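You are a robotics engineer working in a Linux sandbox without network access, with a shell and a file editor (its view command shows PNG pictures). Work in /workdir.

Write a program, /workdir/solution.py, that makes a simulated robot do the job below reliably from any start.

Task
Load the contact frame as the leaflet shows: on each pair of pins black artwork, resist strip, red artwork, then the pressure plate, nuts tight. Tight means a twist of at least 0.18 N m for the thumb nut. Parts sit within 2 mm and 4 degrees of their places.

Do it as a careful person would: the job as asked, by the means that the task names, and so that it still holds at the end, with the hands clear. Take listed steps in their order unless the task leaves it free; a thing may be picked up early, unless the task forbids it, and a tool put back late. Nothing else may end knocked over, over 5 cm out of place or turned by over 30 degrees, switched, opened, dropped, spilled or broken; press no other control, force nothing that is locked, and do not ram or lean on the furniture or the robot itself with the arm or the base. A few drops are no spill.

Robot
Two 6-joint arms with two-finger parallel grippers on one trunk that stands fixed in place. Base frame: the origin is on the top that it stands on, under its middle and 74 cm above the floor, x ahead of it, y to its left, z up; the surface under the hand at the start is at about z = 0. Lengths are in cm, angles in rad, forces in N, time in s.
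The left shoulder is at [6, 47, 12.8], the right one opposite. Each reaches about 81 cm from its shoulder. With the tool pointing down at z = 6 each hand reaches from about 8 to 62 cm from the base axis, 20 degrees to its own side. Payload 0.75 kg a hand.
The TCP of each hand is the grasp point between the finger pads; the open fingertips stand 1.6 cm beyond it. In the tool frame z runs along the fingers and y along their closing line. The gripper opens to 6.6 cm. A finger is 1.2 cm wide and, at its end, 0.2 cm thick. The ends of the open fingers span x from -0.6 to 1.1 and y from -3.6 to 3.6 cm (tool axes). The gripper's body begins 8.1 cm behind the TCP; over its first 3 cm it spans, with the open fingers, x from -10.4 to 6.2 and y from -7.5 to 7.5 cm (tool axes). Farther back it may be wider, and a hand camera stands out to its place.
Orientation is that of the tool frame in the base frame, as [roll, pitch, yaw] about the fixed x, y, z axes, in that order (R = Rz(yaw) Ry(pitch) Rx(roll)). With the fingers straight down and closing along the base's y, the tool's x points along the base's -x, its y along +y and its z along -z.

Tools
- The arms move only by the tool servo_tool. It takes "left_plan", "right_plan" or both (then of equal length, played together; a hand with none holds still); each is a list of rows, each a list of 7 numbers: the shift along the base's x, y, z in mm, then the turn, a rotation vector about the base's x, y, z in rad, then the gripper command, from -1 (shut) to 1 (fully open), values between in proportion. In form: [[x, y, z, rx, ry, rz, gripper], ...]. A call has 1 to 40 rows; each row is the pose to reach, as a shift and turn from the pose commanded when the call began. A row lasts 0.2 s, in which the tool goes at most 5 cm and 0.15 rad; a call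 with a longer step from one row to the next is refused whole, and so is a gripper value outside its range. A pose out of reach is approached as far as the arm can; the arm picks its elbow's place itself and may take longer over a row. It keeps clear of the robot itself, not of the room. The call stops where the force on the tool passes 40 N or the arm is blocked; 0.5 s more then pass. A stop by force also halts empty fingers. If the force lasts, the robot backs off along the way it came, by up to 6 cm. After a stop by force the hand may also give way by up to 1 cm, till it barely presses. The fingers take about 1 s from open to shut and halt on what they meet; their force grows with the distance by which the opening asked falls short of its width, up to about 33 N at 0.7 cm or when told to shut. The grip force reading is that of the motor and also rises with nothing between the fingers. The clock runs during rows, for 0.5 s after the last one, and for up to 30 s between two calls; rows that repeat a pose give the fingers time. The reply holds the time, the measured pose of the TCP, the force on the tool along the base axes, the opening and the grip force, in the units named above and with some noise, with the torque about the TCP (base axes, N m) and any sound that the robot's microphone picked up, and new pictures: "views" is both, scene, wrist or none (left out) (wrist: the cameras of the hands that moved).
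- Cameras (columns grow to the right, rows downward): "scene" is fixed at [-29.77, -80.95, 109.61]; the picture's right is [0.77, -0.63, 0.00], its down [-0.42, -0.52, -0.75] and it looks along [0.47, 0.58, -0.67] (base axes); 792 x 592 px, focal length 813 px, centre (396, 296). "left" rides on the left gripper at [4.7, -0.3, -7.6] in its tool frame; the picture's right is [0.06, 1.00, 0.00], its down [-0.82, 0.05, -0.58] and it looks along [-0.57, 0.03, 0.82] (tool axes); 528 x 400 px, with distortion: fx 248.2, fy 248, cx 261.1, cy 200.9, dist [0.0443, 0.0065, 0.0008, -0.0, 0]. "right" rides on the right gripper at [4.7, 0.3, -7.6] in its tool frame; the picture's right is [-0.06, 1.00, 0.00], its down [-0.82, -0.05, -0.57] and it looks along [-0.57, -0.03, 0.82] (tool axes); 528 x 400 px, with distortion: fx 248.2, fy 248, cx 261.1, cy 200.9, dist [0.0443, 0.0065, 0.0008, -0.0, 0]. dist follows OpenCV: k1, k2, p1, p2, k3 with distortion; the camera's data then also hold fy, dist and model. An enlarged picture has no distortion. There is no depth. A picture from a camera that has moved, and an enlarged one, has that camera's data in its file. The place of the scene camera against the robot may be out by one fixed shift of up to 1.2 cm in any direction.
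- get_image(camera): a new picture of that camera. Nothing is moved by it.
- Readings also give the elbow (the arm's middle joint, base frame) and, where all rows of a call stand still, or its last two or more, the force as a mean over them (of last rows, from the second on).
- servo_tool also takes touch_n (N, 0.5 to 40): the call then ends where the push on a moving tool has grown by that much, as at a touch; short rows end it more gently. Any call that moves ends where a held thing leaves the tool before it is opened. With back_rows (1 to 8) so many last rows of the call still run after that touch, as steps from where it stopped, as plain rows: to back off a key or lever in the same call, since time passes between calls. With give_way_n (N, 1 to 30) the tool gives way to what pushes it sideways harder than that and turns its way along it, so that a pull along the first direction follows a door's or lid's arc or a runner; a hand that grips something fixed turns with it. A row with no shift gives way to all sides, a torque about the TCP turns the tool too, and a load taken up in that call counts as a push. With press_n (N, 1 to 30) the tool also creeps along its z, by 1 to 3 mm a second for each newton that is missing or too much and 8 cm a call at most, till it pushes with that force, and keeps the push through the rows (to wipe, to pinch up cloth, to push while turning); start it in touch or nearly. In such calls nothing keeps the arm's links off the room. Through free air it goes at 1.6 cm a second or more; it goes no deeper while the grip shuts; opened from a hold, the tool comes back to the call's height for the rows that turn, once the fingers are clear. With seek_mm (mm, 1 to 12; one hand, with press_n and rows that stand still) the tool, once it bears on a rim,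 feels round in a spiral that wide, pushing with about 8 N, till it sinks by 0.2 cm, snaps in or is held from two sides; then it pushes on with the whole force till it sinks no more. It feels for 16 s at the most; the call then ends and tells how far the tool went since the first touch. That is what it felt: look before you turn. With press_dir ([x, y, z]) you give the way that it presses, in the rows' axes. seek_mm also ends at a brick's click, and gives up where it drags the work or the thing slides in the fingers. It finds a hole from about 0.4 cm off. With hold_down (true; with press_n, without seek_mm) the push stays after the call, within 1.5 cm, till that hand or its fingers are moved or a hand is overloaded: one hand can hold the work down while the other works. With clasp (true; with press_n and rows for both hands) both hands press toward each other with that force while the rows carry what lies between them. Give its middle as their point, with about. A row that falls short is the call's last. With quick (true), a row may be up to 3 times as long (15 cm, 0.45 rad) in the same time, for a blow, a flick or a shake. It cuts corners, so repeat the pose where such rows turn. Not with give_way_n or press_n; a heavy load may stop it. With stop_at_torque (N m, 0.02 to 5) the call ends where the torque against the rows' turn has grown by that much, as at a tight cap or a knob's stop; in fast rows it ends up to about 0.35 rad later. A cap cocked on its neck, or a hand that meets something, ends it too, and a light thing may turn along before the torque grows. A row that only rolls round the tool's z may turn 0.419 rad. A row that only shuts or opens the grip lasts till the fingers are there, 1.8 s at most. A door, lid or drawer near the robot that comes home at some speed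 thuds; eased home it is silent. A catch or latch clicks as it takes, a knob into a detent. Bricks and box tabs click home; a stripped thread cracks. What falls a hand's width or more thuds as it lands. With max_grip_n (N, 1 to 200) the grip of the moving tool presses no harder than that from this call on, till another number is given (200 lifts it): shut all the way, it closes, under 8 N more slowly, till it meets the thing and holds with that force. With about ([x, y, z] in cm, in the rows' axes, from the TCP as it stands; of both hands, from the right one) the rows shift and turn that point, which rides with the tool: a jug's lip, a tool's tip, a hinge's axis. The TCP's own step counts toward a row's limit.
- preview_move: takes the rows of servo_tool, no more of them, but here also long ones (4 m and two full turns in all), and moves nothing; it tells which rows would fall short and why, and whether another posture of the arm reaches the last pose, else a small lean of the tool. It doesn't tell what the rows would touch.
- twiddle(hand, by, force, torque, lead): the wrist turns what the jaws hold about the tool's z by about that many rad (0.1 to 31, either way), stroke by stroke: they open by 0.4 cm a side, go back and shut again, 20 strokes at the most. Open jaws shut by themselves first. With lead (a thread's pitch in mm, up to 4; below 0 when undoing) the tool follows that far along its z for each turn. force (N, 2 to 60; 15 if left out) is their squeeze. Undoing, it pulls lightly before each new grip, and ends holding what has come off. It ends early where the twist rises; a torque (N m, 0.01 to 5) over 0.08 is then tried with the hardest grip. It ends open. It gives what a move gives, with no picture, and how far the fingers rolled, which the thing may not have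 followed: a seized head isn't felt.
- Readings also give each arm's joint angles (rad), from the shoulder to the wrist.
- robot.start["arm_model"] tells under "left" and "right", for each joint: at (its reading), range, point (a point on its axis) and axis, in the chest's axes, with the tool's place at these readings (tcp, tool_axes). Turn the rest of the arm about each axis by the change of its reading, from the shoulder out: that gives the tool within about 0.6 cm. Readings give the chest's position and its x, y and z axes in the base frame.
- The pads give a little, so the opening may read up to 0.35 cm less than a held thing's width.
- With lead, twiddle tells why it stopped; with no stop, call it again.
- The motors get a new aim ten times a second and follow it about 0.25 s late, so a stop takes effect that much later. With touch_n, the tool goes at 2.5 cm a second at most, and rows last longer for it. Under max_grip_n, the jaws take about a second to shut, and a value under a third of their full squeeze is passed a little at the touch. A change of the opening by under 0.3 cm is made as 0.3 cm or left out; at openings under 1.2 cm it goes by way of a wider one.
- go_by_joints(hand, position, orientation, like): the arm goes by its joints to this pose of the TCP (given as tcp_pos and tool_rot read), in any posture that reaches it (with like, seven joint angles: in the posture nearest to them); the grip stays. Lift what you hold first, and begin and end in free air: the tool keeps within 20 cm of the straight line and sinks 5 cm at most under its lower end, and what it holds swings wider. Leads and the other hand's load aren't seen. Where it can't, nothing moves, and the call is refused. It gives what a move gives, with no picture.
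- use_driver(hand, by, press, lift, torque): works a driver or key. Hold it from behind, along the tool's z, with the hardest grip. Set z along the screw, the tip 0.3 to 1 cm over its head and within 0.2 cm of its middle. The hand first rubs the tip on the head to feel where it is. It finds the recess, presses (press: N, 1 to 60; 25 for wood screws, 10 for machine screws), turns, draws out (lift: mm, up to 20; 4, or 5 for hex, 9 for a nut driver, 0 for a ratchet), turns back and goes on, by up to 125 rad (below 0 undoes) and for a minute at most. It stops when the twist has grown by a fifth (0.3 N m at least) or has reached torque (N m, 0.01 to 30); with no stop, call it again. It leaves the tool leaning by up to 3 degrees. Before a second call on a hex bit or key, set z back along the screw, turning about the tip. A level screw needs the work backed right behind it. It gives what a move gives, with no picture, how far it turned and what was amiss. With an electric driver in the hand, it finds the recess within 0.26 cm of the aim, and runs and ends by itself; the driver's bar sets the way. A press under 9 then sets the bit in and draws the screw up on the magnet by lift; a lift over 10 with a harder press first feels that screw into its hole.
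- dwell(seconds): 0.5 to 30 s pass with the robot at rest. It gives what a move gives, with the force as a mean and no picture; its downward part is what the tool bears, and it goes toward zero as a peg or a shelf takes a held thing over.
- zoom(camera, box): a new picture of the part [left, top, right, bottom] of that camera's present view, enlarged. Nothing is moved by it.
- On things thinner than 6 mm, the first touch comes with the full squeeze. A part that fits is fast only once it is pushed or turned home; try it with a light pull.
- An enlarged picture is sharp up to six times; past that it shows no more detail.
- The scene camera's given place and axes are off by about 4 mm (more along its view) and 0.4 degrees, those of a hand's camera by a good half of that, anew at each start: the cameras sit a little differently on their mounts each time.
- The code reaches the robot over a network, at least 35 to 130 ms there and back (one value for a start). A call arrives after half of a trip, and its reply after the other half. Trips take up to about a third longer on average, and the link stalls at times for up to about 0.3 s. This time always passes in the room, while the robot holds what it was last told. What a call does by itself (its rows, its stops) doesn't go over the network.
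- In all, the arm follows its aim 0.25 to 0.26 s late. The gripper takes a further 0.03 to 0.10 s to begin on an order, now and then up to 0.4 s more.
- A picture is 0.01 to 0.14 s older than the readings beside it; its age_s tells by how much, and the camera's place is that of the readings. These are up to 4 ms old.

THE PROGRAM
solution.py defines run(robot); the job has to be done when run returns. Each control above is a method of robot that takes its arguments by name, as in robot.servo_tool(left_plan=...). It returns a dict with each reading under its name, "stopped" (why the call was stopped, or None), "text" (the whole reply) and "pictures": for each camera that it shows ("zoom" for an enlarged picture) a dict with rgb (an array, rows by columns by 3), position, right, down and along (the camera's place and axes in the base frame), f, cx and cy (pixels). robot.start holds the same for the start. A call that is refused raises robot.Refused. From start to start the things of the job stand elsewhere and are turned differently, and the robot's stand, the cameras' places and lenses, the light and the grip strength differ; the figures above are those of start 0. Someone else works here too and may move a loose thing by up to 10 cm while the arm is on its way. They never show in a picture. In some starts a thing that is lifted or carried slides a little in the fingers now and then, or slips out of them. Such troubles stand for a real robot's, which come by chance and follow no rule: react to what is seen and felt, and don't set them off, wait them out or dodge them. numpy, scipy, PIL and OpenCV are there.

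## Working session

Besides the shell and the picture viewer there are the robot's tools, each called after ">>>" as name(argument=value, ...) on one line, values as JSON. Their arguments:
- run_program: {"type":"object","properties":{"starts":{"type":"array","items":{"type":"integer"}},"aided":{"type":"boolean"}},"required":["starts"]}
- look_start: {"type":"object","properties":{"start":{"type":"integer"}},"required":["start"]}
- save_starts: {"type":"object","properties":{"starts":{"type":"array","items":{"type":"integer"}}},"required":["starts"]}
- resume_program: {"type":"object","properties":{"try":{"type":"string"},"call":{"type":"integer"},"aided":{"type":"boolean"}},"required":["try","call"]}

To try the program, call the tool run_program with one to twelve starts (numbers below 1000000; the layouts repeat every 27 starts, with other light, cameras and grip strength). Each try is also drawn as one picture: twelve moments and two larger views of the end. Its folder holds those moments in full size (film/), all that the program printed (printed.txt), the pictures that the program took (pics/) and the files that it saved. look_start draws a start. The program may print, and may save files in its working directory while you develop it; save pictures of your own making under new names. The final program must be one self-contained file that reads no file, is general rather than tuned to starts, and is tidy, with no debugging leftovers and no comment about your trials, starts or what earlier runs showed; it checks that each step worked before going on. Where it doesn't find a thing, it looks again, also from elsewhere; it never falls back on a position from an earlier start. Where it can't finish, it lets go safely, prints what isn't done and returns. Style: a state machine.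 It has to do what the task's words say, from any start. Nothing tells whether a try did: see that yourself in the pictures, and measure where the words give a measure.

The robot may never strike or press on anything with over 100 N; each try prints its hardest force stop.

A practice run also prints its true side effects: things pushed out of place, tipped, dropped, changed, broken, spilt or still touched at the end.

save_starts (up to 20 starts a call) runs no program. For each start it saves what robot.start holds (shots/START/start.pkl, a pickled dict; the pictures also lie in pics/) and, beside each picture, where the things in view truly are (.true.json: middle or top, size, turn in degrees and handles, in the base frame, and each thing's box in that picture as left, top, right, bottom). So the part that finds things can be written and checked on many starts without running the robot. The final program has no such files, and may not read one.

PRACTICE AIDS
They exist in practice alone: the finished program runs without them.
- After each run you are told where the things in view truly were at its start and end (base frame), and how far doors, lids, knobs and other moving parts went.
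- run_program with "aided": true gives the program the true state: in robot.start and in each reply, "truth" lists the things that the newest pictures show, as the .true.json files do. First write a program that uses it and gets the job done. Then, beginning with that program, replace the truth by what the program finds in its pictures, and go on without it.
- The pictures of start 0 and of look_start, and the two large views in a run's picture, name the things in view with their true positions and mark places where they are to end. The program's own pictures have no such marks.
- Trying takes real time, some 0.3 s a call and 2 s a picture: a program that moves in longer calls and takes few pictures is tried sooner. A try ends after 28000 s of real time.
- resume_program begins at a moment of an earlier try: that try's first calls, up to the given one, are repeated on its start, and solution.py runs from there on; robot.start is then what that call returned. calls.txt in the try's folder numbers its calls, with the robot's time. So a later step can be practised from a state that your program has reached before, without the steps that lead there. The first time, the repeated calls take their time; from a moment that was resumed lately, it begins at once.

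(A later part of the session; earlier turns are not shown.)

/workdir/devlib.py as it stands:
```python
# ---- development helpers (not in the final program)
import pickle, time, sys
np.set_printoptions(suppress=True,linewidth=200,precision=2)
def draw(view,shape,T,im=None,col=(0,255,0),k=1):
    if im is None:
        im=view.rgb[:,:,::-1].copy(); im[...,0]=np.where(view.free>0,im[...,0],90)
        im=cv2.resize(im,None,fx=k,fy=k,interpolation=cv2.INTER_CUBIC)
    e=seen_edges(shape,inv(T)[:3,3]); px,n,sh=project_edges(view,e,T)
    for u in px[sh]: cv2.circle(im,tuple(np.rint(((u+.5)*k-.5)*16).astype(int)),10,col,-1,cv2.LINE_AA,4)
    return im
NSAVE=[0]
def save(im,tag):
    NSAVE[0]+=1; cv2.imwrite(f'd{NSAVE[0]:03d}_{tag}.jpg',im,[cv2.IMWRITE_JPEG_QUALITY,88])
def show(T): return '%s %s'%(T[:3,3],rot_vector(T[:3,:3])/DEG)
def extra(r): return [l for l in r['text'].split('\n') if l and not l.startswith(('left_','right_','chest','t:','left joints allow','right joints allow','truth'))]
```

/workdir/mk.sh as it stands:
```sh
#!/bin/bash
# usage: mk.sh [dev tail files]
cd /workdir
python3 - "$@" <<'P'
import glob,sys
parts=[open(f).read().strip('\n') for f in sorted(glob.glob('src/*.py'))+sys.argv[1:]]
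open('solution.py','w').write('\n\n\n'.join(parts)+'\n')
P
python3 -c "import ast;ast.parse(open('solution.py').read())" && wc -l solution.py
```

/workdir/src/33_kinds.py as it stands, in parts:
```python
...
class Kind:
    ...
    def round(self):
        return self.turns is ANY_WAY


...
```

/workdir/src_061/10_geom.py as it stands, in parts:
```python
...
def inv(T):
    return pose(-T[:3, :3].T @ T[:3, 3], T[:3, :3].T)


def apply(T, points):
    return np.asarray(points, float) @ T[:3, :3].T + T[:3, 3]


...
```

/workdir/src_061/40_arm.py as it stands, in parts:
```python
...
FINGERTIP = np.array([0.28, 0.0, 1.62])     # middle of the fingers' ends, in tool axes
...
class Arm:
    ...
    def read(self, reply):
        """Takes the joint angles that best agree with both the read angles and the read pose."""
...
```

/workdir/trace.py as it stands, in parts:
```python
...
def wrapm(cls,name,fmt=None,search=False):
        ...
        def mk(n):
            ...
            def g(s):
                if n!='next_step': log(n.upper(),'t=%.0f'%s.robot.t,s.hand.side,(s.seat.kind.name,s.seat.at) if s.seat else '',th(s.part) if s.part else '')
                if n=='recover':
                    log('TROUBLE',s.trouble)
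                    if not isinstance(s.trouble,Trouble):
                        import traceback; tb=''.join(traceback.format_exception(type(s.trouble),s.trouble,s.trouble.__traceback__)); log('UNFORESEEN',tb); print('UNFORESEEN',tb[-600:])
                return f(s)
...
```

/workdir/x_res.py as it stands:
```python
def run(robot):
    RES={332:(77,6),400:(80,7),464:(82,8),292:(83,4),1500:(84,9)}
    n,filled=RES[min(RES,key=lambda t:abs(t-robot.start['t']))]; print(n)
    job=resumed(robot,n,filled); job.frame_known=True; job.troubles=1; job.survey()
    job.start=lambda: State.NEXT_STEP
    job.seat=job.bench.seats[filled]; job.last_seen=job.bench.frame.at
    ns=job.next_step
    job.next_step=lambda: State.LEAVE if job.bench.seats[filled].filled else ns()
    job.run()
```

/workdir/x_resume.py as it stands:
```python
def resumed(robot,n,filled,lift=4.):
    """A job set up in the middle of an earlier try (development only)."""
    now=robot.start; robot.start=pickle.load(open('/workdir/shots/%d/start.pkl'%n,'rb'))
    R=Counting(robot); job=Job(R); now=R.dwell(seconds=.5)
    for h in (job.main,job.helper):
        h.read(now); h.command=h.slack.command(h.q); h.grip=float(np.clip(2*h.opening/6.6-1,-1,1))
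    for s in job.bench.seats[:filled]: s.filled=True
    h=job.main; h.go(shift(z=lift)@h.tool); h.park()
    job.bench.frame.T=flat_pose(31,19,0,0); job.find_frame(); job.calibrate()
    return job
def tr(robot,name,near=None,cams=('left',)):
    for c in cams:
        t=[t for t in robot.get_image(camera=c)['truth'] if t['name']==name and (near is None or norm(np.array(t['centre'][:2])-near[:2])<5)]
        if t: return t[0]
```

>>> resume_program(try="061_start77", call=315, aided=true)

```text
start 77: the program ran to its end; ended at 829 s after 330 calls; force stops 3, the hardest at 43 N; side effects: none; picture: runs/063_start77/film.png
truly, at the start (base frame, cm): register pin middle [19.0, 35.2, 2.1], turned 81.0 degrees; register pin middle [18.3, 31.2, 2.1], turned 81.0 degrees; register pin middle [17.7, 27.2, 2.1], turned 81.0 degrees; register pin middle [17.1, 23.3, 2.1], turned 81.0 degrees; bottom artwork middle [34.2, 46.5, 1.6], turned 1.0 degrees; resist strip middle [50.2, 46.7, 1.5], turned 1.0 degrees; top artwork middle [42.2, 46.6, 1.6], turned 1.0 degrees; bottom artwork middle [34.7, -3.7, 1.6], turned -5.0 degrees; resist strip middle [26.7, -3.0, 1.5], turned -5.0 degrees; top artwork middle [42.7, -4.5, 1.6], turned -5.0 degrees; pressure plate middle [47.6, 21.4, 1.7], turned -91.0 degrees; thumb nut middle [20.0, -12.0, 0.8], turned 93.0 degrees; thumb nut middle [49.8, -5.2, 0.8], turned -8.0 degrees; leaflet middle [59.9, -51.0, 13.3], turned -90.0 degrees; spacer sleeve middle [42.5, -33.0, 1.6], turned 90.0 degrees; spacer sleeve middle [36.5, -33.0, 1.6], turned 90.0 degrees
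truly, at the end (base frame, cm): register pin middle [25.4, 14.0, 2.9], turned 122.0 degrees; register pin middle [36.6, 14.0, 2.9], turned 135.0 degrees; register pin middle [25.4, 24.0, 2.9], turned 136.0 degrees; register pin middle [36.6, 24.0, 2.9], turned 122.0 degrees; bottom artwork middle [31.1, 24.0, 2.6], turned 90.0 degrees; resist strip middle [50.2, 46.7, 1.5], turned 1.0 degrees; top artwork middle [42.2, 46.6, 1.6], turned 1.0 degrees; bottom artwork middle [31.0, 14.1, 2.6], turned -90.0 degrees; resist strip middle [28.7, 3.2, 0.1], turned -95.0 degrees; top artwork middle [42.9, -4.9, 1.6], turned -4.0 degrees; pressure plate middle [47.6, 21.4, 1.7], turned -91.0 degrees; thumb nut middle [20.0, -12.0, 0.8], turned 93.0 degrees; thumb nut middle [49.8, -5.2, 0.8], turned -8.0 degrees; artwork rest middle [42.2, 46.6, 0.7], turned -89.0 degrees; spacer sleeve middle [30.5, -33.0, 1.6], turned 90.0 degrees; spacer sleeve middle [36.5, -33.0, 1.6], turned 90.0 degrees
k%s'%(a[0],apply(inv(s.bench.frame.T)@s.tool,apply(s.load.T,s.load.kind.marks)).round(2).tolist()))
                                                                                             ^^^^^^^^
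AttributeError: 'NoneType' object has no attribute 'T'

SLIDE_OUT: 'NoneType' object has no attribute 'T'
UNFORESEEN ile "solution.py", line 1882, in slide_out
    hand.slide(part, length)
    ~~~~~~~~~~^^^^^^^^^^^^^^
  File "solution.py", line 1519, in slide
    self.dip(2.2, FINGERTIP)
    ~~~~~~~~^^^^^^^^^^^^^^^^
  File "solution.py", line 2032, in g
    t=fmt(s,a,r)
  File "solution.py", line 2041, in <lambda>
    wrapm(Arm,'dip',lambda s,a,r:'%.2f mark%s'%(a[0],apply(inv(s.bench.frame.T)@s.tool,apply(s.load.T,s.load.kind.marks)).round(2).tolist()))
                                                                                             ^^^^^^^^
AttributeError: 'NoneType' object has no attribute 'T'

SLIDE_OUT: 'NoneType' object has no attribute 'T'
UNFORESEEN ile "solution.py", line 1882, in slide_out
    hand.slide(part, length)
    ~~~~~~~~~~^^^^^^^^^^^^^^
  File "solution.py", line 1519, in slide
    self.dip(2.2, FINGERTIP)
    ~~~~~~~~^^^^^^^^^^^^^^^^
  File "solution.py", line 2032, in g
    t=fmt(s,a,r)
  File "solution.py", line 2041, in <lambda>
    wrapm(Arm,'dip',lambda s,a,r:'%.2f mark%s'%(a[0],apply(inv(s.bench.frame.T)@s.tool,apply(s.load.T,s.load.kind.marks)).round(2).tolist()))
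                                                                                             ^^^^^^^^
AttributeError: 'NoneType' object has no attribute 'T'

PICK: the left hand stopped: stopped in row 1 (left hand): the force on the tool passed its limit at 40 N (the readings are from after the stop); the commanded pose is now the measured one
PICK: the left hand is held off [30.5  3.8  1.4]
PICK: the right hand is held off [30.5  3.9  1.4]
PICK: the left hand is held off [28.1  4.1  1.4]
PICK: the left hand is held off [32.2  3.9  1.4]
PICK: the right hand stopped: stopped in row 1 (right hand): the force on the tool passed its limit at 43 N (the readings are from after the stop); the commanded pose is now the measured one
PICK: the left hand stopped: stopped in row 1 (left hand): the force on the tool passed its limit at 40 N (the readings are from after the stop); the commanded pose is now the measured one
Not done: a resist strip is not in its place; a red artwork is not in its place; a pressure plate is not in its place; a thumb nut is not in its place.
```

>>> resume_program(try="061_start83", call=260, aided=true)

```text
start 83: the program ran to its end; ended at 567 s after 154 calls; force stops 0; side effects: none; picture: runs/064_start83/film.png
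truly, at the start (base frame, cm): register pin middle [18.3, 41.0, 2.1], turned 75.0 degrees; register pin middle [17.3, 37.2, 2.1], turned 75.0 degrees; register pin middle [16.2, 33.3, 2.1], turned 75.0 degrees; register pin middle [15.2, 29.5, 2.1], turned 75.0 degrees; bottom artwork middle [32.7, 39.4, 1.6], turned -1.0 degrees; resist strip middle [48.7, 39.2, 1.5], turned -1.0 degrees; top artwork middle [40.7, 39.3, 1.6], turned -1.0 degrees; bottom artwork middle [39.8, -6.3, 1.6], turned -19.0 degrees; resist strip middle [32.3, -3.7, 1.5], turned -19.0 degrees; top artwork middle [47.4, -8.9, 1.6], turned -19.0 degrees; pressure plate middle [46.3, 16.3, 1.7], turned -94.0 degrees; thumb nut middle [9.8, -4.4, 0.8], turned -136.0 degrees; thumb nut middle [15.8, 14.4, 0.8], turned -17.0 degrees; leaflet middle [59.9, -51.0, 13.3], turned -90.0 degrees; spacer sleeve middle [42.5, -33.0, 1.6], turned 90.0 degrees; spacer sleeve middle [36.5, -33.0, 1.6], turned 90.0 degrees
truly, at the end (base frame, cm): register pin middle [25.4, 14.0, 2.9], turned 45.0 degrees; register pin middle [36.6, 14.0, 2.9], turned 78.0 degrees; register pin middle [25.4, 24.0, 2.9], turned 137.0 degrees; register pin middle [36.6, 24.0, 2.9], turned 104.0 degrees; bottom artwork middle [31.0, 18.4, 1.4], turned -90.0 degrees; resist strip middle [48.7, 39.2, 1.5], turned -1.0 degrees; top artwork middle [40.7, 39.3, 1.6], turned -1.0 degrees; bottom artwork middle [39.8, -6.3, 1.6], turned -19.0 degrees; resist strip middle [32.3, -3.7, 1.5], turned -19.0 degrees; top artwork middle [47.4, -8.9, 1.6], turned -19.0 degrees; pressure plate middle [46.3, 16.3, 1.7], turned -94.0 degrees; thumb nut middle [9.8, -4.4, 0.8], turned -136.0 degrees; thumb nut middle [15.8, 14.4, 0.8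], turned -17.0 degrees; artwork rest middle [40.7, 39.3, 0.7], turned -91.0 degrees; spacer sleeve middle [30.5, -33.0, 1.6], turned 90.0 degrees; spacer sleeve middle [36.5, -33.0, 1.6], turned 90.0 degrees
and.slide(part, length)
    ~~~~~~~~~~^^^^^^^^^^^^^^
  File "solution.py", line 1519, in slide
    self.dip(2.2, FINGERTIP)
    ~~~~~~~~^^^^^^^^^^^^^^^^
  File "solution.py", line 2032, in g
    t=fmt(s,a,r)
  File "solution.py", line 2041, in <lambda>
    wrapm(Arm,'dip',lambda s,a,r:'%.2f mark%s'%(a[0],apply(inv(s.bench.frame.T)@s.tool,apply(s.load.T,s.load.kind.marks)).round(2).tolist()))
                                                                                             ^^^^^^^^
AttributeError: 'NoneType' object has no attribute 'T'

SLIDE_OUT: 'NoneType' object has no attribute 'T'
UNFORESEEN ile "solution.py", line 1882, in slide_out
    hand.slide(part, length)
    ~~~~~~~~~~^^^^^^^^^^^^^^
  File "solution.py", line 1519, in slide
    self.dip(2.2, FINGERTIP)
    ~~~~~~~~^^^^^^^^^^^^^^^^
  File "solution.py", line 2032, in g
    t=fmt(s,a,r)
  File "solution.py", line 2041, in <lambda>
    wrapm(Arm,'dip',lambda s,a,r:'%.2f mark%s'%(a[0],apply(inv(s.bench.frame.T)@s.tool,apply(s.load.T,s.load.kind.marks)).round(2).tolist()))
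                                                                                             ^^^^^^^^
AttributeError: 'NoneType' object has no attribute 'T'

SLIDE_OUT: 'NoneType' object has no attribute 'T'
UNFORESEEN ile "solution.py", line 1882, in slide_out
    hand.slide(part, length)
    ~~~~~~~~~~^^^^^^^^^^^^^^
  File "solution.py", line 1519, in slide
    self.dip(2.2, FINGERTIP)
    ~~~~~~~~^^^^^^^^^^^^^^^^
  File "solution.py", line 2032, in g
    t=fmt(s,a,r)
  File "solution.py", line 2041, in <lambda>
    wrapm(Arm,'dip',lambda s,a,r:'%.2f mark%s'%(a[0],apply(inv(s.bench.frame.T)@s.tool,apply(s.load.T,s.load.kind.marks)).round(2).tolist()))
                                                                                             ^^^^^^^^
AttributeError: 'NoneType' object has no attribute 'T'

PICK: the black artwork at [29.9 16.7  1.4] cannot be reached
PICK: the black artwork at [29.9 16.7  1.4] cannot be reached
PICK: the black artwork at [30.  16.7  1.4] cannot be reached
PICK: the black artwork at [29.9 16.7  1.4] cannot be reached
PICK: the black artwork at [30.  16.7  1.4] cannot be reached
PICK: the black artwork at [30.  16.7  1.4] cannot be reached
PICK: the black artwork at [30.  16.7  1.4] cannot be reached
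Not done: a black artwork is not in its place; a resist strip is not in its place; a red artwork is not in its place; a pressure plate is not in its place; a thumb nut is not in its place.
```

>>> resume_program(try="061_start80", call=357, aided=true)

```text
start 80: the program ran to its end; ended at 671 s after 159 calls; force stops 0; side effects: none; picture: runs/065_start80/film.png
truly, at the start (base frame, cm): register pin middle [15.6, 36.2, 2.1], turned 81.0 degrees; register pin middle [14.9, 32.3, 2.1], turned 81.0 degrees; register pin middle [14.3, 28.3, 2.1], turned 81.0 degrees; register pin middle [13.6, 24.4, 2.1], turned 81.0 degrees; bottom artwork middle [32.2, 41.2, 1.6], turned 1.0 degrees; resist strip middle [48.2, 41.3, 1.5], turned 1.0 degrees; top artwork middle [40.2, 41.2, 1.6], turned 1.0 degrees; bottom artwork middle [38.2, -7.1, 1.6], turned 13.0 degrees; resist strip middle [30.4, -8.9, 1.5], turned 13.0 degrees; top artwork middle [46.0, -5.4, 1.6], turned 13.0 degrees; pressure plate middle [47.4, 19.8, 1.7], turned -96.0 degrees; thumb nut middle [22.6, 2.5, 0.8], turned 56.0 degrees; thumb nut middle [12.1, 15.0, 0.8], turned 116.0 degrees; leaflet middle [59.9, -51.0, 13.3], turned -90.0 degrees; spacer sleeve middle [42.5, -33.0, 1.6], turned 90.0 degrees; spacer sleeve middle [36.5, -33.0, 1.6], turned 90.0 degrees
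truly, at the end (base frame, cm): register pin middle [25.4, 14.0, 2.9], turned 56.0 degrees; register pin middle [36.6, 14.0, 2.9], turned 90.0 degrees; register pin middle [25.3, 24.0, 2.9], turned 101.0 degrees; register pin middle [36.6, 24.0, 2.9], turned 101.0 degrees; resist strip middle [30.8, 26.6, 2.7], turned 90.0 degrees; top artwork middle [40.2, 41.2, 1.6], turned 1.0 degrees; bottom artwork middle [30.9, 23.9, 2.6], turned -90.0 degrees; resist strip middle [31.0, 14.0, 2.8], turned -90.0 degrees; top artwork middle [46.0, -5.4, 1.6], turned 13.0 degrees; pressure plate middle [47.4, 19.8, 1.7], turned -96.0 degrees; thumb nut middle [22.6, 2.5, 0.8], turned 56.0 degrees; thumb nut middle [12.1, 15.0, 0.8], turned 116.0 degrees; artwork rest middle [40.2, 41.2, 0.7], turned -89.0 degrees; spacer sleeve middle [30.5, -33.0, 1.6], turned 90.0 degrees; spacer sleeve middle [36.5, -33.0, 1.6], turned 90.0 degrees; bellows cup middle [30.5, -27.5, 2.0], turned -90.0 degrees
"solution.py", line 1882, in slide_out
    hand.slide(part, length)
    ~~~~~~~~~~^^^^^^^^^^^^^^
  File "solution.py", line 1519, in slide
    self.dip(2.2, FINGERTIP)
    ~~~~~~~~^^^^^^^^^^^^^^^^
  File "solution.py", line 2032, in g
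    t=fmt(s,a,r)
  File "solution.py", line 2041, in <lambda>
    wrapm(Arm,'dip',lambda s,a,r:'%.2f mark%s'%(a[0],apply(inv(s.bench.frame.T)@s.tool,apply(s.load.T,s.load.kind.marks)).round(2).tolist()))
                                                                                             ^^^^^^^^
AttributeError: 'NoneType' object has no attribute 'T'

SLIDE_OUT: 'NoneType' object has no attribute 'T'
UNFORESEEN ile "solution.py", line 1882, in slide_out
    hand.slide(part, length)
    ~~~~~~~~~~^^^^^^^^^^^^^^
  File "solution.py", line 1519, in slide
    self.dip(2.2, FINGERTIP)
    ~~~~~~~~^^^^^^^^^^^^^^^^
  File "solution.py", line 2032, in g
    t=fmt(s,a,r)
  File "solution.py", line 2041, in <lambda>
    wrapm(Arm,'dip',lambda s,a,r:'%.2f mark%s'%(a[0],apply(inv(s.bench.frame.T)@s.tool,apply(s.load.T,s.load.kind.marks)).round(2).tolist()))
                                                                                             ^^^^^^^^
AttributeError: 'NoneType' object has no attribute 'T'

SLIDE_OUT: 'NoneType' object has no attribute 'T'
UNFORESEEN ile "solution.py", line 1882, in slide_out
    hand.slide(part, length)
    ~~~~~~~~~~^^^^^^^^^^^^^^
  File "solution.py", line 1519, in slide
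    self.dip(2.2, FINGERTIP)
    ~~~~~~~~^^^^^^^^^^^^^^^^
  File "solution.py", line 2032, in g
    t=fmt(s,a,r)
  File "solution.py", line 2041, in <lambda>
    wrapm(Arm,'dip',lambda s,a,r:'%.2f mark%s'%(a[0],apply(inv(s.bench.frame.T)@s.tool,apply(s.load.T,s.load.kind.marks)).round(2).tolist()))
                                                                                             ^^^^^^^^
AttributeError: 'NoneType' object has no attribute 'T'

PICK: the resist strip at [30.5 25.5  2.5] cannot be reached
PICK: the resist strip at [30.5 25.5  2.5] cannot be reached
PICK: the resist strip at [30.5 25.5  2.5] cannot be reached
PICK: the resist strip at [30.5 25.5  2.5] cannot be reached
PICK: the resist strip at [30.5 25.5  2.5] cannot be reached
PICK: the resist strip at [30.5 25.5  2.5] cannot be reached
PICK: the resist strip at [30.5 25.5  2.6] cannot be reached
Not done: a resist strip is not in its place; a red artwork is not in its place; a pressure plate is not in its place; a thumb nut is not in its place.
```

>>> resume_program(try="061_start82", call=423, aided=true)

```text
start 82: the program ran to its end; ended at 1001 s after 327 calls; force stops 1, the hardest at 40 N; side effects: none; picture: runs/066_start82/film.png
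truly, at the start (base frame, cm): register pin middle [23.0, 50.1, 2.1], turned 76.0 degrees; register pin middle [22.0, 46.2, 2.1], turned 76.0 degrees; register pin middle [21.1, 42.3, 2.1], turned 76.0 degrees; register pin middle [20.1, 38.4, 2.1], turned 76.0 degrees; bottom artwork middle [32.6, 41.4, 1.6], turned 0.0 degrees; resist strip middle [48.6, 41.5, 1.5], turned 0.0 degrees; top artwork middle [40.6, 41.4, 1.6], turned 0.0 degrees; bottom artwork middle [38.1, -4.8, 1.6], turned -8.0 degrees; resist strip middle [30.2, -3.6, 1.5], turned -8.0 degrees; top artwork middle [46.0, -6.0, 1.6], turned -8.0 degrees; pressure plate middle [46.1, 19.2, 1.7], turned -90.0 degrees; thumb nut middle [34.1, -15.4, 0.8], turned -124.0 degrees; thumb nut middle [16.7, -3.8, 0.8], turned 78.0 degrees; leaflet middle [59.9, -51.0, 13.3], turned -90.0 degrees; spacer sleeve middle [42.5, -33.0, 1.6], turned 90.0 degrees; spacer sleeve middle [36.5, -33.0, 1.6], turned 90.0 degrees
truly, at the end (base frame, cm): register pin middle [36.6, 24.0, 2.9], turned 34.0 degrees; register pin middle [36.6, 14.1, 2.9], turned 34.0 degrees; register pin middle [25.4, 14.0, 2.9], turned 34.0 degrees; register pin middle [25.4, 24.0, 2.9], turned 57.0 degrees; resist strip middle [30.9, 24.0, 2.8], turned -90.0 degrees; top artwork middle [31.1, 14.1, 3.1], turned 90.0 degrees; bottom artwork middle [30.9, 24.0, 2.6], turned -90.0 degrees; resist strip middle [31.1, 14.1, 2.8], turned -90.0 degrees; top artwork middle [46.0, -6.0, 1.6], turned -8.0 degrees; pressure plate middle [46.2, 19.2, 1.7], turned -90.0 degrees; thumb nut middle [34.1, -15.4, 0.8], turned -124.0 degrees; thumb nut middle [16.7, -3.8, 0.8], turned 78.0 degrees; artwork rest middle [40.6, 41.4, 0.7], turned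 -90.0 degrees; register pin holder middle [21.5, 44.2, 0.7], turned -104.0 degrees; spacer sleeve middle [30.5, -33.0, 1.6], turned 90.0 degrees; spacer sleeve middle [36.5, -33.0, 1.6], turned 90.0 degrees
is not seen at [34.1 18.5 -1.4]
SLIDE_OUT: 'NoneType' object has no attribute 'T'
UNFORESEEN ile "solution.py", line 1882, in slide_out
    hand.slide(part, length)
    ~~~~~~~~~~^^^^^^^^^^^^^^
  File "solution.py", line 1519, in slide
    self.dip(2.2, FINGERTIP)
    ~~~~~~~~^^^^^^^^^^^^^^^^
  File "solution.py", line 2032, in g
    t=fmt(s,a,r)
  File "solution.py", line 2041, in <lambda>
    wrapm(Arm,'dip',lambda s,a,r:'%.2f mark%s'%(a[0],apply(inv(s.bench.frame.T)@s.tool,apply(s.load.T,s.load.kind.marks)).round(2).tolist()))
                                                                                             ^^^^^^^^
AttributeError: 'NoneType' object has no attribute 'T'

RECOVER: the left hand stopped: stopped in row 1 (left hand): the force on the tool passed its limit at 40 N (the readings are from after the stop); the commanded pose is now the measured one
SLIDE_OUT: 'NoneType' object has no attribute 'T'
UNFORESEEN ile "solution.py", line 1882, in slide_out
    hand.slide(part, length)
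    ~~~~~~~~~~^^^^^^^^^^^^^^
  File "solution.py", line 1519, in slide
    self.dip(2.2, FINGERTIP)
    ~~~~~~~~^^^^^^^^^^^^^^^^
  File "solution.py", line 2032, in g
    t=fmt(s,a,r)
  File "solution.py", line 2041, in <lambda>
    wrapm(Arm,'dip',lambda s,a,r:'%.2f mark%s'%(a[0],apply(inv(s.bench.frame.T)@s.tool,apply(s.load.T,s.load.kind.marks)).round(2).tolist()))
                                                                                             ^^^^^^^^
AttributeError: 'NoneType' object has no attribute 'T'

SLIDE_OUT: 'NoneType' object has no attribute 'T'
UNFORESEEN ile "solution.py", line 1882, in slide_out
    hand.slide(part, length)
    ~~~~~~~~~~^^^^^^^^^^^^^^
  File "solution.py", line 1519, in slide
    self.dip(2.2, FINGERTIP)
    ~~~~~~~~^^^^^^^^^^^^^^^^
  File "solution.py", line 2032, in g
    t=fmt(s,a,r)
  File "solution.py", line 2041, in <lambda>
    wrapm(Arm,'dip',lambda s,a,r:'%.2f mark%s'%(a[0],apply(inv(s.bench.frame.T)@s.tool,apply(s.load.T,s.load.kind.marks)).round(2).tolist()))
                                                                                             ^^^^^^^^
AttributeError: 'NoneType' object has no attribute 'T'

PICK: the red artwork is not seen at [33.3 18.7 -0.2]
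PICK: the red artwork at [34.4 18.6  0. ] cannot be reached
PICK: the red artwork at [34.5 18.6  0. ] cannot be reached
Not done: a red artwork is not in its place; a pressure plate is not in its place; a thumb nut is not in its place.
```

```bash
cd /workdir && python3 - <<'E'
s=open('trace.py').read()
s=s.replace("""wrapm(Arm,'dip',lambda s,a,r:'%.2f mark%s'%(a[0],apply(inv(s.bench.frame.T)@s.tool,apply(s.load.T,s.load.kind.marks)).round(2).tolist()))""",
"""wrapm(Arm,'dip',lambda s,a,r:'%.2f mark%s'%(a[0],apply(inv(s.bench.frame.T)@s.tool,apply(s.load.T,s.load.kind.marks) if s.load else FINGERTIP).round(2).tolist()))""")
s=s.replace("print('UNFORESEEN',tb[-600:])","print('UNFORESEEN',tb[-100:])")
open('trace.py','w').write(s)
E
./mk.sh devlib.py trace.py x_resume.py x_res.py
```

```text
2134 solution.py
```

>>> resume_program(try="061_start77", call=315, aided=true)

```text
start 77: the program ran to its end; ended at 673 s after 235 calls; force stops 0; side effects: none; picture: runs/067_start77/film.png
truly, at the start (base frame, cm): register pin middle [19.0, 35.2, 2.1], turned 81.0 degrees; register pin middle [18.3, 31.2, 2.1], turned 81.0 degrees; register pin middle [17.7, 27.2, 2.1], turned 81.0 degrees; register pin middle [17.1, 23.3, 2.1], turned 81.0 degrees; bottom artwork middle [34.2, 46.5, 1.6], turned 1.0 degrees; resist strip middle [50.2, 46.7, 1.5], turned 1.0 degrees; top artwork middle [42.2, 46.6, 1.6], turned 1.0 degrees; bottom artwork middle [34.7, -3.7, 1.6], turned -5.0 degrees; resist strip middle [26.7, -3.0, 1.5], turned -5.0 degrees; top artwork middle [42.7, -4.5, 1.6], turned -5.0 degrees; pressure plate middle [47.6, 21.4, 1.7], turned -91.0 degrees; thumb nut middle [20.0, -12.0, 0.8], turned 93.0 degrees; thumb nut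 middle [49.8, -5.2, 0.8], turned -8.0 degrees; leaflet middle [59.9, -51.0, 13.3], turned -90.0 degrees; spacer sleeve middle [42.5, -33.0, 1.6], turned 90.0 degrees; spacer sleeve middle [36.5, -33.0, 1.6], turned 90.0 degrees
truly, at the end (base frame, cm): register pin middle [25.4, 14.0, 2.9], turned 123.0 degrees; register pin middle [36.6, 14.0, 2.9], turned 135.0 degrees; register pin middle [25.4, 24.0, 2.9], turned 136.0 degrees; register pin middle [36.6, 24.0, 2.9], turned 122.0 degrees; bottom artwork middle [31.1, 24.0, 2.6], turned 90.0 degrees; resist strip middle [50.2, 46.7, 1.5], turned 1.0 degrees; top artwork middle [42.2, 46.6, 1.6], turned 1.0 degrees; bottom artwork middle [31.0, 14.0, 2.6], turned -90.0 degrees; resist strip middle [31.0, 14.0, 2.8], turned -90.0 degrees; top artwork middle [42.7, -4.5, 1.6], turned -5.0 degrees; pressure plate middle [47.6, 21.4, 1.7], turned -91.0 degrees; thumb nut middle [20.0, -12.0, 0.8], turned 93.0 degrees; thumb nut middle [49.8, -5.2, 0.8], turned -8.0 degrees; artwork rest middle [42.2, 46.6, 0.7], turned -89.0 degrees; spacer sleeve middle [30.5, -33.0, 1.6], turned 90.0 degrees; spacer sleeve middle [36.5, -33.0, 1.6], turned 90.0 degrees
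77
PICK: the left hand is held off [23.8  4.7  1.4]
PICK: the right hand is held off [23.8  4.8  1.4]
PICK: the left hand is held off [23.8  4.7  1.4]
Not done: a resist strip is not in its place; a red artwork is not in its place; a pressure plate is not in its place; a thumb nut is not in its place.
```

>>> resume_program(try="061_start83", call=260, aided=true)

```text
start 83: the program ran to its end; ended at 517 s after 156 calls; force stops 0; side effects: none; picture: runs/068_start83/film.png
truly, at the start (base frame, cm): register pin middle [18.3, 41.0, 2.1], turned 75.0 degrees; register pin middle [17.3, 37.2, 2.1], turned 75.0 degrees; register pin middle [16.2, 33.3, 2.1], turned 75.0 degrees; register pin middle [15.2, 29.5, 2.1], turned 75.0 degrees; bottom artwork middle [32.7, 39.4, 1.6], turned -1.0 degrees; resist strip middle [48.7, 39.2, 1.5], turned -1.0 degrees; top artwork middle [40.7, 39.3, 1.6], turned -1.0 degrees; bottom artwork middle [39.8, -6.3, 1.6], turned -19.0 degrees; resist strip middle [32.3, -3.7, 1.5], turned -19.0 degrees; top artwork middle [47.4, -8.9, 1.6], turned -19.0 degrees; pressure plate middle [46.3, 16.3, 1.7], turned -94.0 degrees; thumb nut middle [9.8, -4.4, 0.8], turned -136.0 degrees; thumb nut middle [15.8, 14.4, 0.8], turned -17.0 degrees; leaflet middle [59.9, -51.0, 13.3], turned -90.0 degrees; spacer sleeve middle [42.5, -33.0, 1.6], turned 90.0 degrees; spacer sleeve middle [36.5, -33.0, 1.6], turned 90.0 degrees
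truly, at the end (base frame, cm): register pin middle [25.4, 14.0, 2.9], turned 45.0 degrees; register pin middle [36.6, 14.0, 2.9], turned 78.0 degrees; register pin middle [25.4, 24.0, 2.9], turned 137.0 degrees; register pin middle [36.6, 24.0, 2.9], turned 104.0 degrees; bottom artwork middle [31.0, 14.0, 2.6], turned -90.0 degrees; resist strip middle [48.7, 39.2, 1.5], turned -1.0 degrees; top artwork middle [40.7, 39.3, 1.6], turned -1.0 degrees; bottom artwork middle [39.8, -6.3, 1.6], turned -19.0 degrees; resist strip middle [32.3, -3.7, 1.5], turned -19.0 degrees; top artwork middle [47.4, -8.9, 1.6], turned -19.0 degrees; pressure plate middle [46.3, 16.3, 1.7], turned -94.0 degrees; thumb nut middle [9.8, -4.4, 0.8], turned -136.0 degrees; thumb nut middle [15.8, 14.4, 0.8], turned -17.0 degrees; artwork rest middle [40.7, 39.3, 0.7], turned -91.0 degrees; spacer sleeve middle [30.5, -33.0, 1.6], turned 90.0 degrees; spacer sleeve middle [36.5, -33.0, 1.6], turned 90.0 degrees
83
PICK: the black artwork is not seen at [19.2 31.6  3.7]
Not done: a black artwork is not in its place; a resist strip is not in its place; a red artwork is not in its place; a pressure plate is not in its place; a thumb nut is not in its place.
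```

>>> resume_program(try="061_start80", call=357, aided=true)

```text
start 80: the program ran to its end; ended at 719 s after 227 calls; force stops 2, the hardest at 44 N; side effects: none; picture: runs/069_start80/film.png
truly, at the start (base frame, cm): register pin middle [15.6, 36.2, 2.1], turned 81.0 degrees; register pin middle [14.9, 32.3, 2.1], turned 81.0 degrees; register pin middle [14.3, 28.3, 2.1], turned 81.0 degrees; register pin middle [13.6, 24.4, 2.1], turned 81.0 degrees; bottom artwork middle [32.2, 41.2, 1.6], turned 1.0 degrees; resist strip middle [48.2, 41.3, 1.5], turned 1.0 degrees; top artwork middle [40.2, 41.2, 1.6], turned 1.0 degrees; bottom artwork middle [38.2, -7.1, 1.6], turned 13.0 degrees; resist strip middle [30.4, -8.9, 1.5], turned 13.0 degrees; top artwork middle [46.0, -5.4, 1.6], turned 13.0 degrees; pressure plate middle [47.4, 19.8, 1.7], turned -96.0 degrees; thumb nut middle [22.6, 2.5, 0.8], turned 56.0 degrees; thumb nut middle [12.1, 15.0, 0.8], turned 116.0 degrees; leaflet middle [59.9, -51.0, 13.3], turned -90.0 degrees; spacer sleeve middle [42.5, -33.0, 1.6], turned 90.0 degrees; spacer sleeve middle [36.5, -33.0, 1.6], turned 90.0 degrees
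truly, at the end (base frame, cm): register pin middle [25.4, 14.0, 2.9], turned 56.0 degrees; register pin middle [36.6, 14.0, 2.9], turned 90.0 degrees; register pin middle [25.4, 24.0, 2.9], turned 101.0 degrees; register pin middle [36.6, 24.0, 2.9], turned 101.0 degrees; bottom artwork middle [31.0, 13.9, 2.6], turned -90.0 degrees; resist strip middle [31.0, 23.9, 2.8], turned 90.0 degrees; top artwork middle [40.2, 41.2, 1.6], turned 1.0 degrees; resist strip middle [31.0, 14.0, 2.8], turned -90.0 degrees; top artwork middle [46.0, -5.4, 1.6], turned 13.0 degrees; pressure plate middle [47.4, 19.8, 1.7], turned -96.0 degrees; thumb nut middle [22.6, 2.5, 0.8], turned 56.0 degrees; thumb nut middle [12.1, 15.0, 0.8], turned 116.0 degrees; artwork rest middle [40.2, 41.2, 0.7], turned -89.0 degrees; spacer sleeve middle [30.5, -33.0, 1.6], turned 90.0 degrees; spacer sleeve middle [36.5, -33.0, 1.6], turned 90.0 degrees; bellows cup middle [30.5, -27.5, 2.0], turned -90.0 degrees
80
PICK: the left hand stopped: stopped in row 1 (left hand): the force on the tool passed its limit at 43 N (the readings are from after the stop); the commanded pose is now the measured one
PICK: the resist strip is not seen at [24.8 25.8  2.4]
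PICK: the resist strip is not seen at [24.8 25.6  2.5]
PICK: the left hand stopped: stopped in row 1 (left hand): the force on the tool passed its limit at 44 N (the readings are from after the stop); the commanded pose is now the measured one
Not done: a red artwork is not in its place; a pressure plate is not in its place; a thumb nut is not in its place.
```

>>> resume_program(try="061_start82", call=423, aided=true)

```text
start 82: the program ran to its end; ended at 948 s after 303 calls; force stops 2, the hardest at 40 N; side effects: none; picture: runs/070_start82/film.png
truly, at the start (base frame, cm): register pin middle [23.0, 50.1, 2.1], turned 76.0 degrees; register pin middle [22.0, 46.2, 2.1], turned 76.0 degrees; register pin middle [21.1, 42.3, 2.1], turned 76.0 degrees; register pin middle [20.1, 38.4, 2.1], turned 76.0 degrees; bottom artwork middle [32.6, 41.4, 1.6], turned 0.0 degrees; resist strip middle [48.6, 41.5, 1.5], turned 0.0 degrees; top artwork middle [40.6, 41.4, 1.6], turned 0.0 degrees; bottom artwork middle [38.1, -4.8, 1.6], turned -8.0 degrees; resist strip middle [30.2, -3.6, 1.5], turned -8.0 degrees; top artwork middle [46.0, -6.0, 1.6], turned -8.0 degrees; pressure plate middle [46.1, 19.2, 1.7], turned -90.0 degrees; thumb nut middle [34.1, -15.4, 0.8], turned -124.0 degrees; thumb nut middle [16.7, -3.8, 0.8], turned 78.0 degrees; leaflet middle [59.9, -51.0, 13.3], turned -90.0 degrees; spacer sleeve middle [42.5, -33.0, 1.6], turned 90.0 degrees; spacer sleeve middle [36.5, -33.0, 1.6], turned 90.0 degrees
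truly, at the end (base frame, cm): register pin middle [36.6, 24.0, 2.9], turned 34.0 degrees; register pin middle [36.6, 14.0, 2.9], turned 34.0 degrees; register pin middle [25.4, 14.0, 2.9], turned 34.0 degrees; register pin middle [25.4, 24.0, 2.9], turned 56.0 degrees; resist strip middle [30.9, 24.1, 2.8], turned -90.0 degrees; top artwork middle [31.0, 14.1, 3.1], turned 90.0 degrees; bottom artwork middle [30.9, 24.0, 2.6], turned -90.0 degrees; resist strip middle [31.1, 14.0, 2.8], turned -90.0 degrees; top artwork middle [46.0, -6.0, 1.6], turned -8.0 degrees; pressure plate middle [46.1, 19.2, 1.7], turned -90.0 degrees; thumb nut middle [34.1, -15.4, 0.8], turned -124.0 degrees; thumb nut middle [16.7, -3.8, 0.8], turned 78.0 degrees; artwork rest middle [40.6, 41.4, 0.7], turned -90.0 degrees; register pin holder middle [21.5, 44.2, 0.7], turned -104.0 degrees; spacer sleeve middle [30.5, -33.0, 1.6], turned 90.0 degrees; spacer sleeve middle [36.5, -33.0, 1.6], turned 90.0 degrees
82
PICK: the left hand stopped: stopped in row 1 (left hand): the force on the tool passed its limit at 40 N (the readings are from after the stop); the commanded pose is now the measured one
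SLIDE_OUT: the left hand stopped: stopped in row 4 (left hand): the force on the tool passed its limit at 40 N (the readings are from after the stop); the commanded pose is now the measured one
Not done: a red artwork is not in its place; a pressure plate is not in its place; a thumb nut is not in its place.
```

```bash
cd /workdir && for d in 067_start77 068_start83 069_start80 070_start82; do echo "=== $d"; grep -v preview runs/$d/log.txt | sed -n '/FIND_PART/,$p' | grep -E "SLIDE|PICK|TROUBLE|things|dip|PLACE|first_allowed (left|right) n[0-9]+ k[0-9]+ cost[0-9.]+ tips\[[ 0-9.-]+ +-?[0-4]\.[0-9 ]\]|fit d" | sed '/PLACE/q' | cut -c1-170; done
```

```text
=== 067_start77
[85] PICK t=479 left ('resist strip', (0, -5.0, 2.6999999999999997)) resist strip(29.8,4.5,0.00|-1)
[85] SLIDE_OUT t=479 left ('resist strip', (0, -5.0, 2.6999999999999997)) resist strip(29.8,4.5,0.00|-1)
[86]    first_allowed left n20 k0 cost0.0 tips[26.3  4.6  1.4] head-60 lean0
[90]    dip 2.20 mark[-5.51, -14.94, 0.24]
[97]    things resist strip(25.1,4.8,0.00|0)
[97] PICK t=495 left ('resist strip', (0, -5.0, 2.6999999999999997)) resist strip(25.1,4.8,0.00|0)
[98]    first_allowed left n1 k0 cost4.0 tips[23.1  4.8  0. ] head0 lean20
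[101]    fit d011 Strip s1.00 v1.00 d19 [-0.01 -0.06  0.01] [ 0.34 -0.83 -0.01]
[104]    fit d012 Strip s0.99 v1.00 d12 [-0.04 -0.    0.01] [-0.21 -0.49 -0.04]
[107] TROUBLE the left hand is held off [23.8  4.7  1.4]
[114]    things resist strip(25.0,4.8,0.00|0)
[114] PICK t=514 left ('resist strip', (0, -5.0, 2.6999999999999997)) resist strip(25.0,4.8,0.00|0)
[115]    first_allowed left n1 k0 cost7.1 tips[23.   4.8  0. ] head0 lean20
[120]    fit d013 Strip s1.00 v1.00 d32 [-0.01 -0.    0.01] [-0.39 -0.33 -0.06]
[124]    fit d014 Strip s1.00 v1.00 d18 [-0. -0. -0.] [ 0.12 -0.01 -0.  ]
[128]    fit d015 Strip s1.00 v1.00 d18 [ 0.  0. -0.] [0.02 0.01 0.  ]
[132]    fit d016 Strip s1.00 v0.92 d18 [ 0.06 -0.04  0.03] [ 1.63 -0.8   0.05]
[136]    fit d017 Strip s1.00 v0.92 d18 [ 0.01 -0.03 -0.01] [-1.15 -0.7  -0.1 ]
[140]    fit d018 Strip s0.99 v0.92 d18 [0.01 0.01 0.01] [-0.18  0.09 -0.05]
[144]    fit d019 Strip s1.00 v0.81 d18 [ 0.02 -0.03 -0.03] [ 0.18 -0.52 -0.06]
[145]    first_allowed right n1 k0 cost4.0 tips[23.   4.8  0. ] head0 lean20
[148]    fit d020 Strip s1.00 v1.00 d20 [-0.04  0.03 -0.03] [ 0.21 -0.75  0.07]
[151]    fit d021 Strip s1.00 v1.00 d12 [ 0.04  0.02 -0.02] [ 0.28 -0.28 -0.02]
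[154] TROUBLE the right hand is held off [23.8  4.8  1.4]
[163]    things resist strip(25.0,4.7,0.00|0)
[163] PICK t=598 left ('resist strip', (0, -5.0, 2.6999999999999997)) resist strip(25.0,4.7,0.00|0)
[164]    first_allowed left n1 k0 cost7.1 tips[23.   4.7  0. ] head0 lean20
[167]    fit d022 Strip s1.00 v1.00 d19 [ 0.01 -0.03 -0.  ] [-0.18 -0.75  0.01]
[170]    fit d023 Strip s0.99 v1.00 d12 [0.01 0.01 0.02] [-0.08 -0.58  0.03]
[173] TROUBLE the left hand is held off [23.8  4.7  1.4]
[180]    things resist strip(25.0,4.7,0.00|0)
[180] PICK t=619 left ('resist strip', (0, -5.0, 2.6999999999999997)) resist strip(25.0,4.7,0.00|0)
[181]    first_allowed left n1 k0 cost10.0 tips[23.   4.7  0. ] head0 lean20
[181] SLIDE_OUT t=619 left ('resist strip', (0, -5.0, 2.6999999999999997)) resist strip(25.0,4.7,0.00|0)
[182]    first_allowed left n19 k0 cost0.3 tips[21.5  4.7  1.4] head-60 lean20
[186]    dip 2.20 mark[-10.11, -14.89, 0.38]
[193]    things resist strip(20.3,4.6,0.00|1)
[193] PICK t=637 left ('resist strip', (0, -5.0, 2.6999999999999997)) resist strip(20.3,4.6,0.00|1)
[194]    first_allowed left n4 k0 cost0.6 tips[18.3  4.6  0. ] head1 lean20
[197]    fit d024 Strip s1.00 v1.00 d19 [-0.06 -0.04  0.01] [ 0.32 -0.48 -0.17]
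[200]    fit d025 Strip s0.99 v1.00 d12 [-0.02 -0.02  0.02] [-0.06 -0.44  0.01]
[214]    fit d026 Strip s0.99 v0.92 d11 [0.03 0.02 0.03] [-0.05 -0.42  0.32]
[214] PLACE t=655 left ('resist strip', (0, -5.0, 2.6999999999999997)) 
=== 068_start83
[83] PICK t=438 left ('black artwork', (0, -5.0, 2.4)) black artwork(29.2,17.6,0.00|1)
[83] SLIDE_OUT t=438 left ('black artwork', (0, -5.0, 2.4)) black artwork(29.2,17.6,0.00|1)
[84]    first_allowed left n22 k0 cost0.6 tips[25.7 17.5  1.5] head-60 lean0
[88]    dip 2.20 mark[-4.25, 0.2, 1.44]
[95]    things black artwork(25.3,17.4,1.40|1) black artwork(38.8,-8.0,1.40|70)
[95] PICK t=451 left ('black artwork', (0, -5.0, 2.4)) black artwork(25.3,17.4,1.40|1)
[95] SLIDE_OUT t=451 left ('black artwork', (0, -5.0, 2.4)) black artwork(25.3,17.4,1.40|1)
[96]    first_allowed left n22 k0 cost0.0 tips[21.8 17.4  2.9] head-60 lean20
[100]    dip 2.20 mark[-8.35, 0.37, 1.66]
[107] PICK t=465 left ('black artwork', (0, -5.0, 2.4)) black artwork(19.2,31.6,3.72|76)
[108]    first_allowed left n30 k0 cost0.1 tips[19.7 33.5  3.3] head-101 lean19
[111]    fit d011 Strip s0.17 v0.93 d15 [1.3  1.58 0.01] [ 7.83  1.17 -1.26]
[111] TROUBLE the black artwork is not seen at [19.2 31.6  3.7]
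[120]    things black artwork(21.9,17.4,0.97|-0)
[120] PICK t=482 left ('black artwork', (0, -5.0, 2.4)) black artwork(21.9,17.4,0.97|-0)
[121]    first_allowed left n2 k0 cost0.3 tips[20.  17.4  0.3] head1 lean12
[124]    fit d012 Strip s0.82 v1.00 d18 [0.02 0.15 0.06] [-2.22 -2.18  0.82]
[127]    fit d013 Strip s0.95 v1.00 d11 [-0.   -0.01  0.07] [ 0.31 -0.32  0.  ]
[135]    fit d014 Strip s0.94 v0.89 d10 [-0.03  0.02  0.11] [ 0.22  0.17 -0.18]
[135] PLACE t=497 left ('black artwork', (0, -5.0, 2.4)) 
=== 069_start80
[84] PICK t=551 left ('resist strip', (0, 5.0, 2.6999999999999997)) resist strip(32.0,25.5,2.60|3)
[85]    first_allowed left n1 k0 cost8.0 tips[37.2 25.4  1.8] head-16 lean25
[88]    fit d011 Strip s0.91 v0.59 d17 [-0.   -0.06 -0.05] [-3.06  1.01  0.24]
[91]    fit d012 Strip s0.97 v0.50 d13 [-0.01  0.05  0.23] [-0.58 -0.9  -1.4 ]
[100] TROUBLE the left hand stopped: stopped in row 1 (left hand): the force on the tool passed its limit at 43 N (the readings are from after the stop); the commanded po
[107]    things resist strip(32.1,25.4,2.60|-1)
[107] PICK t=576 left ('resist strip', (0, 5.0, 2.6999999999999997)) resist strip(32.1,25.4,2.60|-1)
[107] SLIDE_OUT t=576 left ('resist strip', (0, 5.0, 2.6999999999999997)) resist strip(32.1,25.4,2.60|-1)
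[108]    first_allowed left n23 k0 cost0.2 tips[28.6 26.2  3.7] head-30 lean0
[112]    dip 2.20 mark[-2.54, 8.6, 2.26]
[119]    things resist strip(27.4,25.5,2.60|1)
[119] PICK t=591 left ('resist strip', (0, 5.0, 2.6999999999999997)) resist strip(27.4,25.5,2.60|1)
[119] SLIDE_OUT t=591 left ('resist strip', (0, 5.0, 2.6999999999999997)) resist strip(27.4,25.5,2.60|1)
[120]    first_allowed left n24 k0 cost0.0 tips[23.8 26.2  3.7] head-30 lean20
[124]    dip 2.20 mark[-7.13, 8.94, 2.13]
[131]    things resist strip(30.6,13.1,2.93|0)
[135]    things resist strip(24.8,25.8,2.51|-4)
[135] PICK t=612 left ('resist strip', (0, 5.0, 2.6999999999999997)) resist strip(24.8,25.8,2.51|-4)
[136]    first_allowed left n3 k0 cost4.2 tips[22.8 25.6  1.8] head-16 lean14
[139]    fit d013 Strip s0.96 v0.88 d16 [-0.01  0.03 -0.06] [-0.37 -0.93 -0.34]
[142]    fit d014 Strip s0.50 v0.95 d11 [ 0.17 -0.03  0.15] [-1.31  2.09  0.64]
[142] TROUBLE the resist strip is not seen at [24.8 25.8  2.4]
[149]    things resist strip(24.8,25.6,2.49|-2) resist strip(30.6,13.2,3.10|1)
[149] PICK t=630 left ('resist strip', (0, 5.0, 2.6999999999999997)) resist strip(24.8,25.6,2.49|-2)
[150]    first_allowed left n2 k0 cost4.1 tips[22.8 25.3  1.7] head-14 lean13
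[153]    fit d015 Strip s0.94 v0.86 d16 [ 0.02 -0.04  0.05] [-3.33  1.84  0.7 ]
[156]    fit d016 Strip s0.38 v0.95 d11 [-0.05 -0.11  0.04] [-0.83  1.38  0.72]
[156] TROUBLE the resist strip is not seen at [24.8 25.6  2.5]
[163]    things resist strip(24.8,25.6,2.53|-1) resist strip(30.6,13.0,2.73|0)
[163] PICK t=648 left ('resist strip', (0, 5.0, 2.6999999999999997)) resist strip(24.8,25.6,2.53|-1)
[164]    first_allowed left n2 k0 cost4.2 tips[22.8 25.3  1.8] head-14 lean13
[167]    fit d017 Strip s0.93 v0.87 d16 [ 0.02 -0.03 -0.  ] [-2.35  1.14  0.54]
[170]    fit d018 Strip s0.93 v0.96 d11 [ 0.07 -0.21 -0.01] [1.26 0.07 1.71]
[172] TROUBLE the left hand stopped: stopped in row 1 (left hand): the force on the tool passed its limit at 44 N (the readings are from after the stop); the commanded po
[179]    things resist strip(24.9,25.6,2.48|-2) resist strip(30.6,13.2,3.12|1)
[179] PICK t=669 left ('resist strip', (0, 5.0, 2.6999999999999997)) resist strip(24.9,25.6,2.48|-2)
[180]    first_allowed left n2 k0 cost4.5 tips[22.9 25.3  1.8] head-14 lean14
[180] SLIDE_OUT t=669 left ('resist strip', (0, 5.0, 2.6999999999999997)) resist strip(24.9,25.6,2.48|-2)
[181]    first_allowed left n23 k0 cost0.2 tips[21.4 26.4  3.6] head-90 lean0
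[185]    dip 2.20 mark[-9.79, 9.17, 1.51]
[192]    things resist strip(22.1,26.5,1.82|-4) resist strip(30.6,13.0,2.64|1)
[192] PICK t=684 left ('resist strip', (0, 5.0, 2.6999999999999997)) resist strip(22.1,26.5,1.82|-4)
[193]    first_allowed left n9 k0 cost0.0 tips[20.2 26.5  1.2] head-10 lean11
[196]    fit d019 Strip s0.97 v1.00 d18 [-0.05 -0.05  0.13] [-1.93 -1.44 -0.44]
[199]    fit d020 Strip s0.97 v1.00 d12 [ 0.    0.02 -0.  ] [-0.01 -0.27  0.03]
[206]    fit d021 Strip s0.95 v0.91 d11 [-0.08  0.    0.09] [0.77 0.26 0.1 ]
[206] PLACE t=699 left ('resist strip', (0, 5.0, 2.6999999999999997)) 
=== 070_start82
[142] PICK t=702 left ('red artwork', (0, -5.0, 2.9)) red artwork(32.5,18.8,1.40|-0)
[143]    first_allowed left n2 k0 cost4.8 tips[37.7 18.8  1. ] head-0 lean30
[146]    fit d013 Strip s0.70 v0.79 d19 [-0.09 -0.19 -0.63] [-8.97 -3.63  2.05]
[149]    fit d014 Strip s0.64 v0.55 d13 [-0.01 -0.06 -0.27] [ 0.74 -1.35  0.95]
[158] TROUBLE the left hand stopped: stopped in row 1 (left hand): the force on the tool passed its limit at 40 N (the readings are from after the stop); the commanded po
[181]    things red artwork(45.5,-6.7,1.40|82)
[186]    things red artwork(45.1,-6.3,1.40|81)
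[198]    things red artwork(45.5,-6.7,1.40|82)
[206]    things red artwork(32.3,18.8,1.40|-1)
[206] PICK t=808 left ('red artwork', (0, -5.0, 2.9)) red artwork(32.3,18.8,1.40|-1)
[206] SLIDE_OUT t=808 left ('red artwork', (0, -5.0, 2.9)) red artwork(32.3,18.8,1.40|-1)
[207]    first_allowed left n23 k0 cost0.1 tips[28.8 18.9  2.9] head-90 lean20
[211]    dip 2.20 mark[-1.61, 0.8, 1.7]
[230]    things red artwork(45.5,-6.7,1.40|82)
[234]    things red artwork(25.0,18.5,-2.52|0)
[234] PICK t=863 left ('red artwork', (0, -5.0, 2.9)) red artwork(25.0,18.5,-2.52|0)
[234] SLIDE_OUT t=863 left ('red artwork', (0, -5.0, 2.9)) red artwork(25.0,18.5,-2.52|0)
[235]    first_allowed left n9 k0 cost3.4 tips[21.8 18.4 -0.5] head-120 lean20
[238] TROUBLE the left hand stopped: stopped in row 4 (left hand): the force on the tool passed its limit at 40 N (the readings are from after the stop); the commanded po
[246]    things red artwork(26.1,18.3,0.89|1)
[246] PICK t=882 left ('red artwork', (0, -5.0, 2.9)) red artwork(26.1,18.3,0.89|1)
[246] SLIDE_OUT t=882 left ('red artwork', (0, -5.0, 2.9)) red artwork(26.1,18.3,0.89|1)
[247]    first_allowed left n22 k0 cost0.1 tips[22.6 18.5  2.4] head-90 lean20
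[251]    dip 2.20 mark[-7.65, 0.48, 1.69]
[262]    things red artwork(22.3,18.2,1.40|0)
[262] PICK t=907 left ('red artwork', (0, -5.0, 2.9)) red artwork(22.3,18.2,1.40|0)
[263]    first_allowed left n4 k0 cost0.1 tips[20.3 18.2  1. ] head0 lean20
[266]    fit d015 Strip s0.94 v1.00 d18 [-0.1  -0.03 -0.35] [-0.87 -6.74  0.29]
[269]    fit d016 Strip s0.91 v1.00 d11 [-0.03  0.02  0.08] [ 0.37 -1.05 -0.09]
[277]    fit d017 Strip s0.82 v0.91 d10 [-0.01  0.01  0.07] [ 0.12 -0.11  0.13]
[277] PLACE t=924 left ('red artwork', (0, -5.0, 2.9)) 
```

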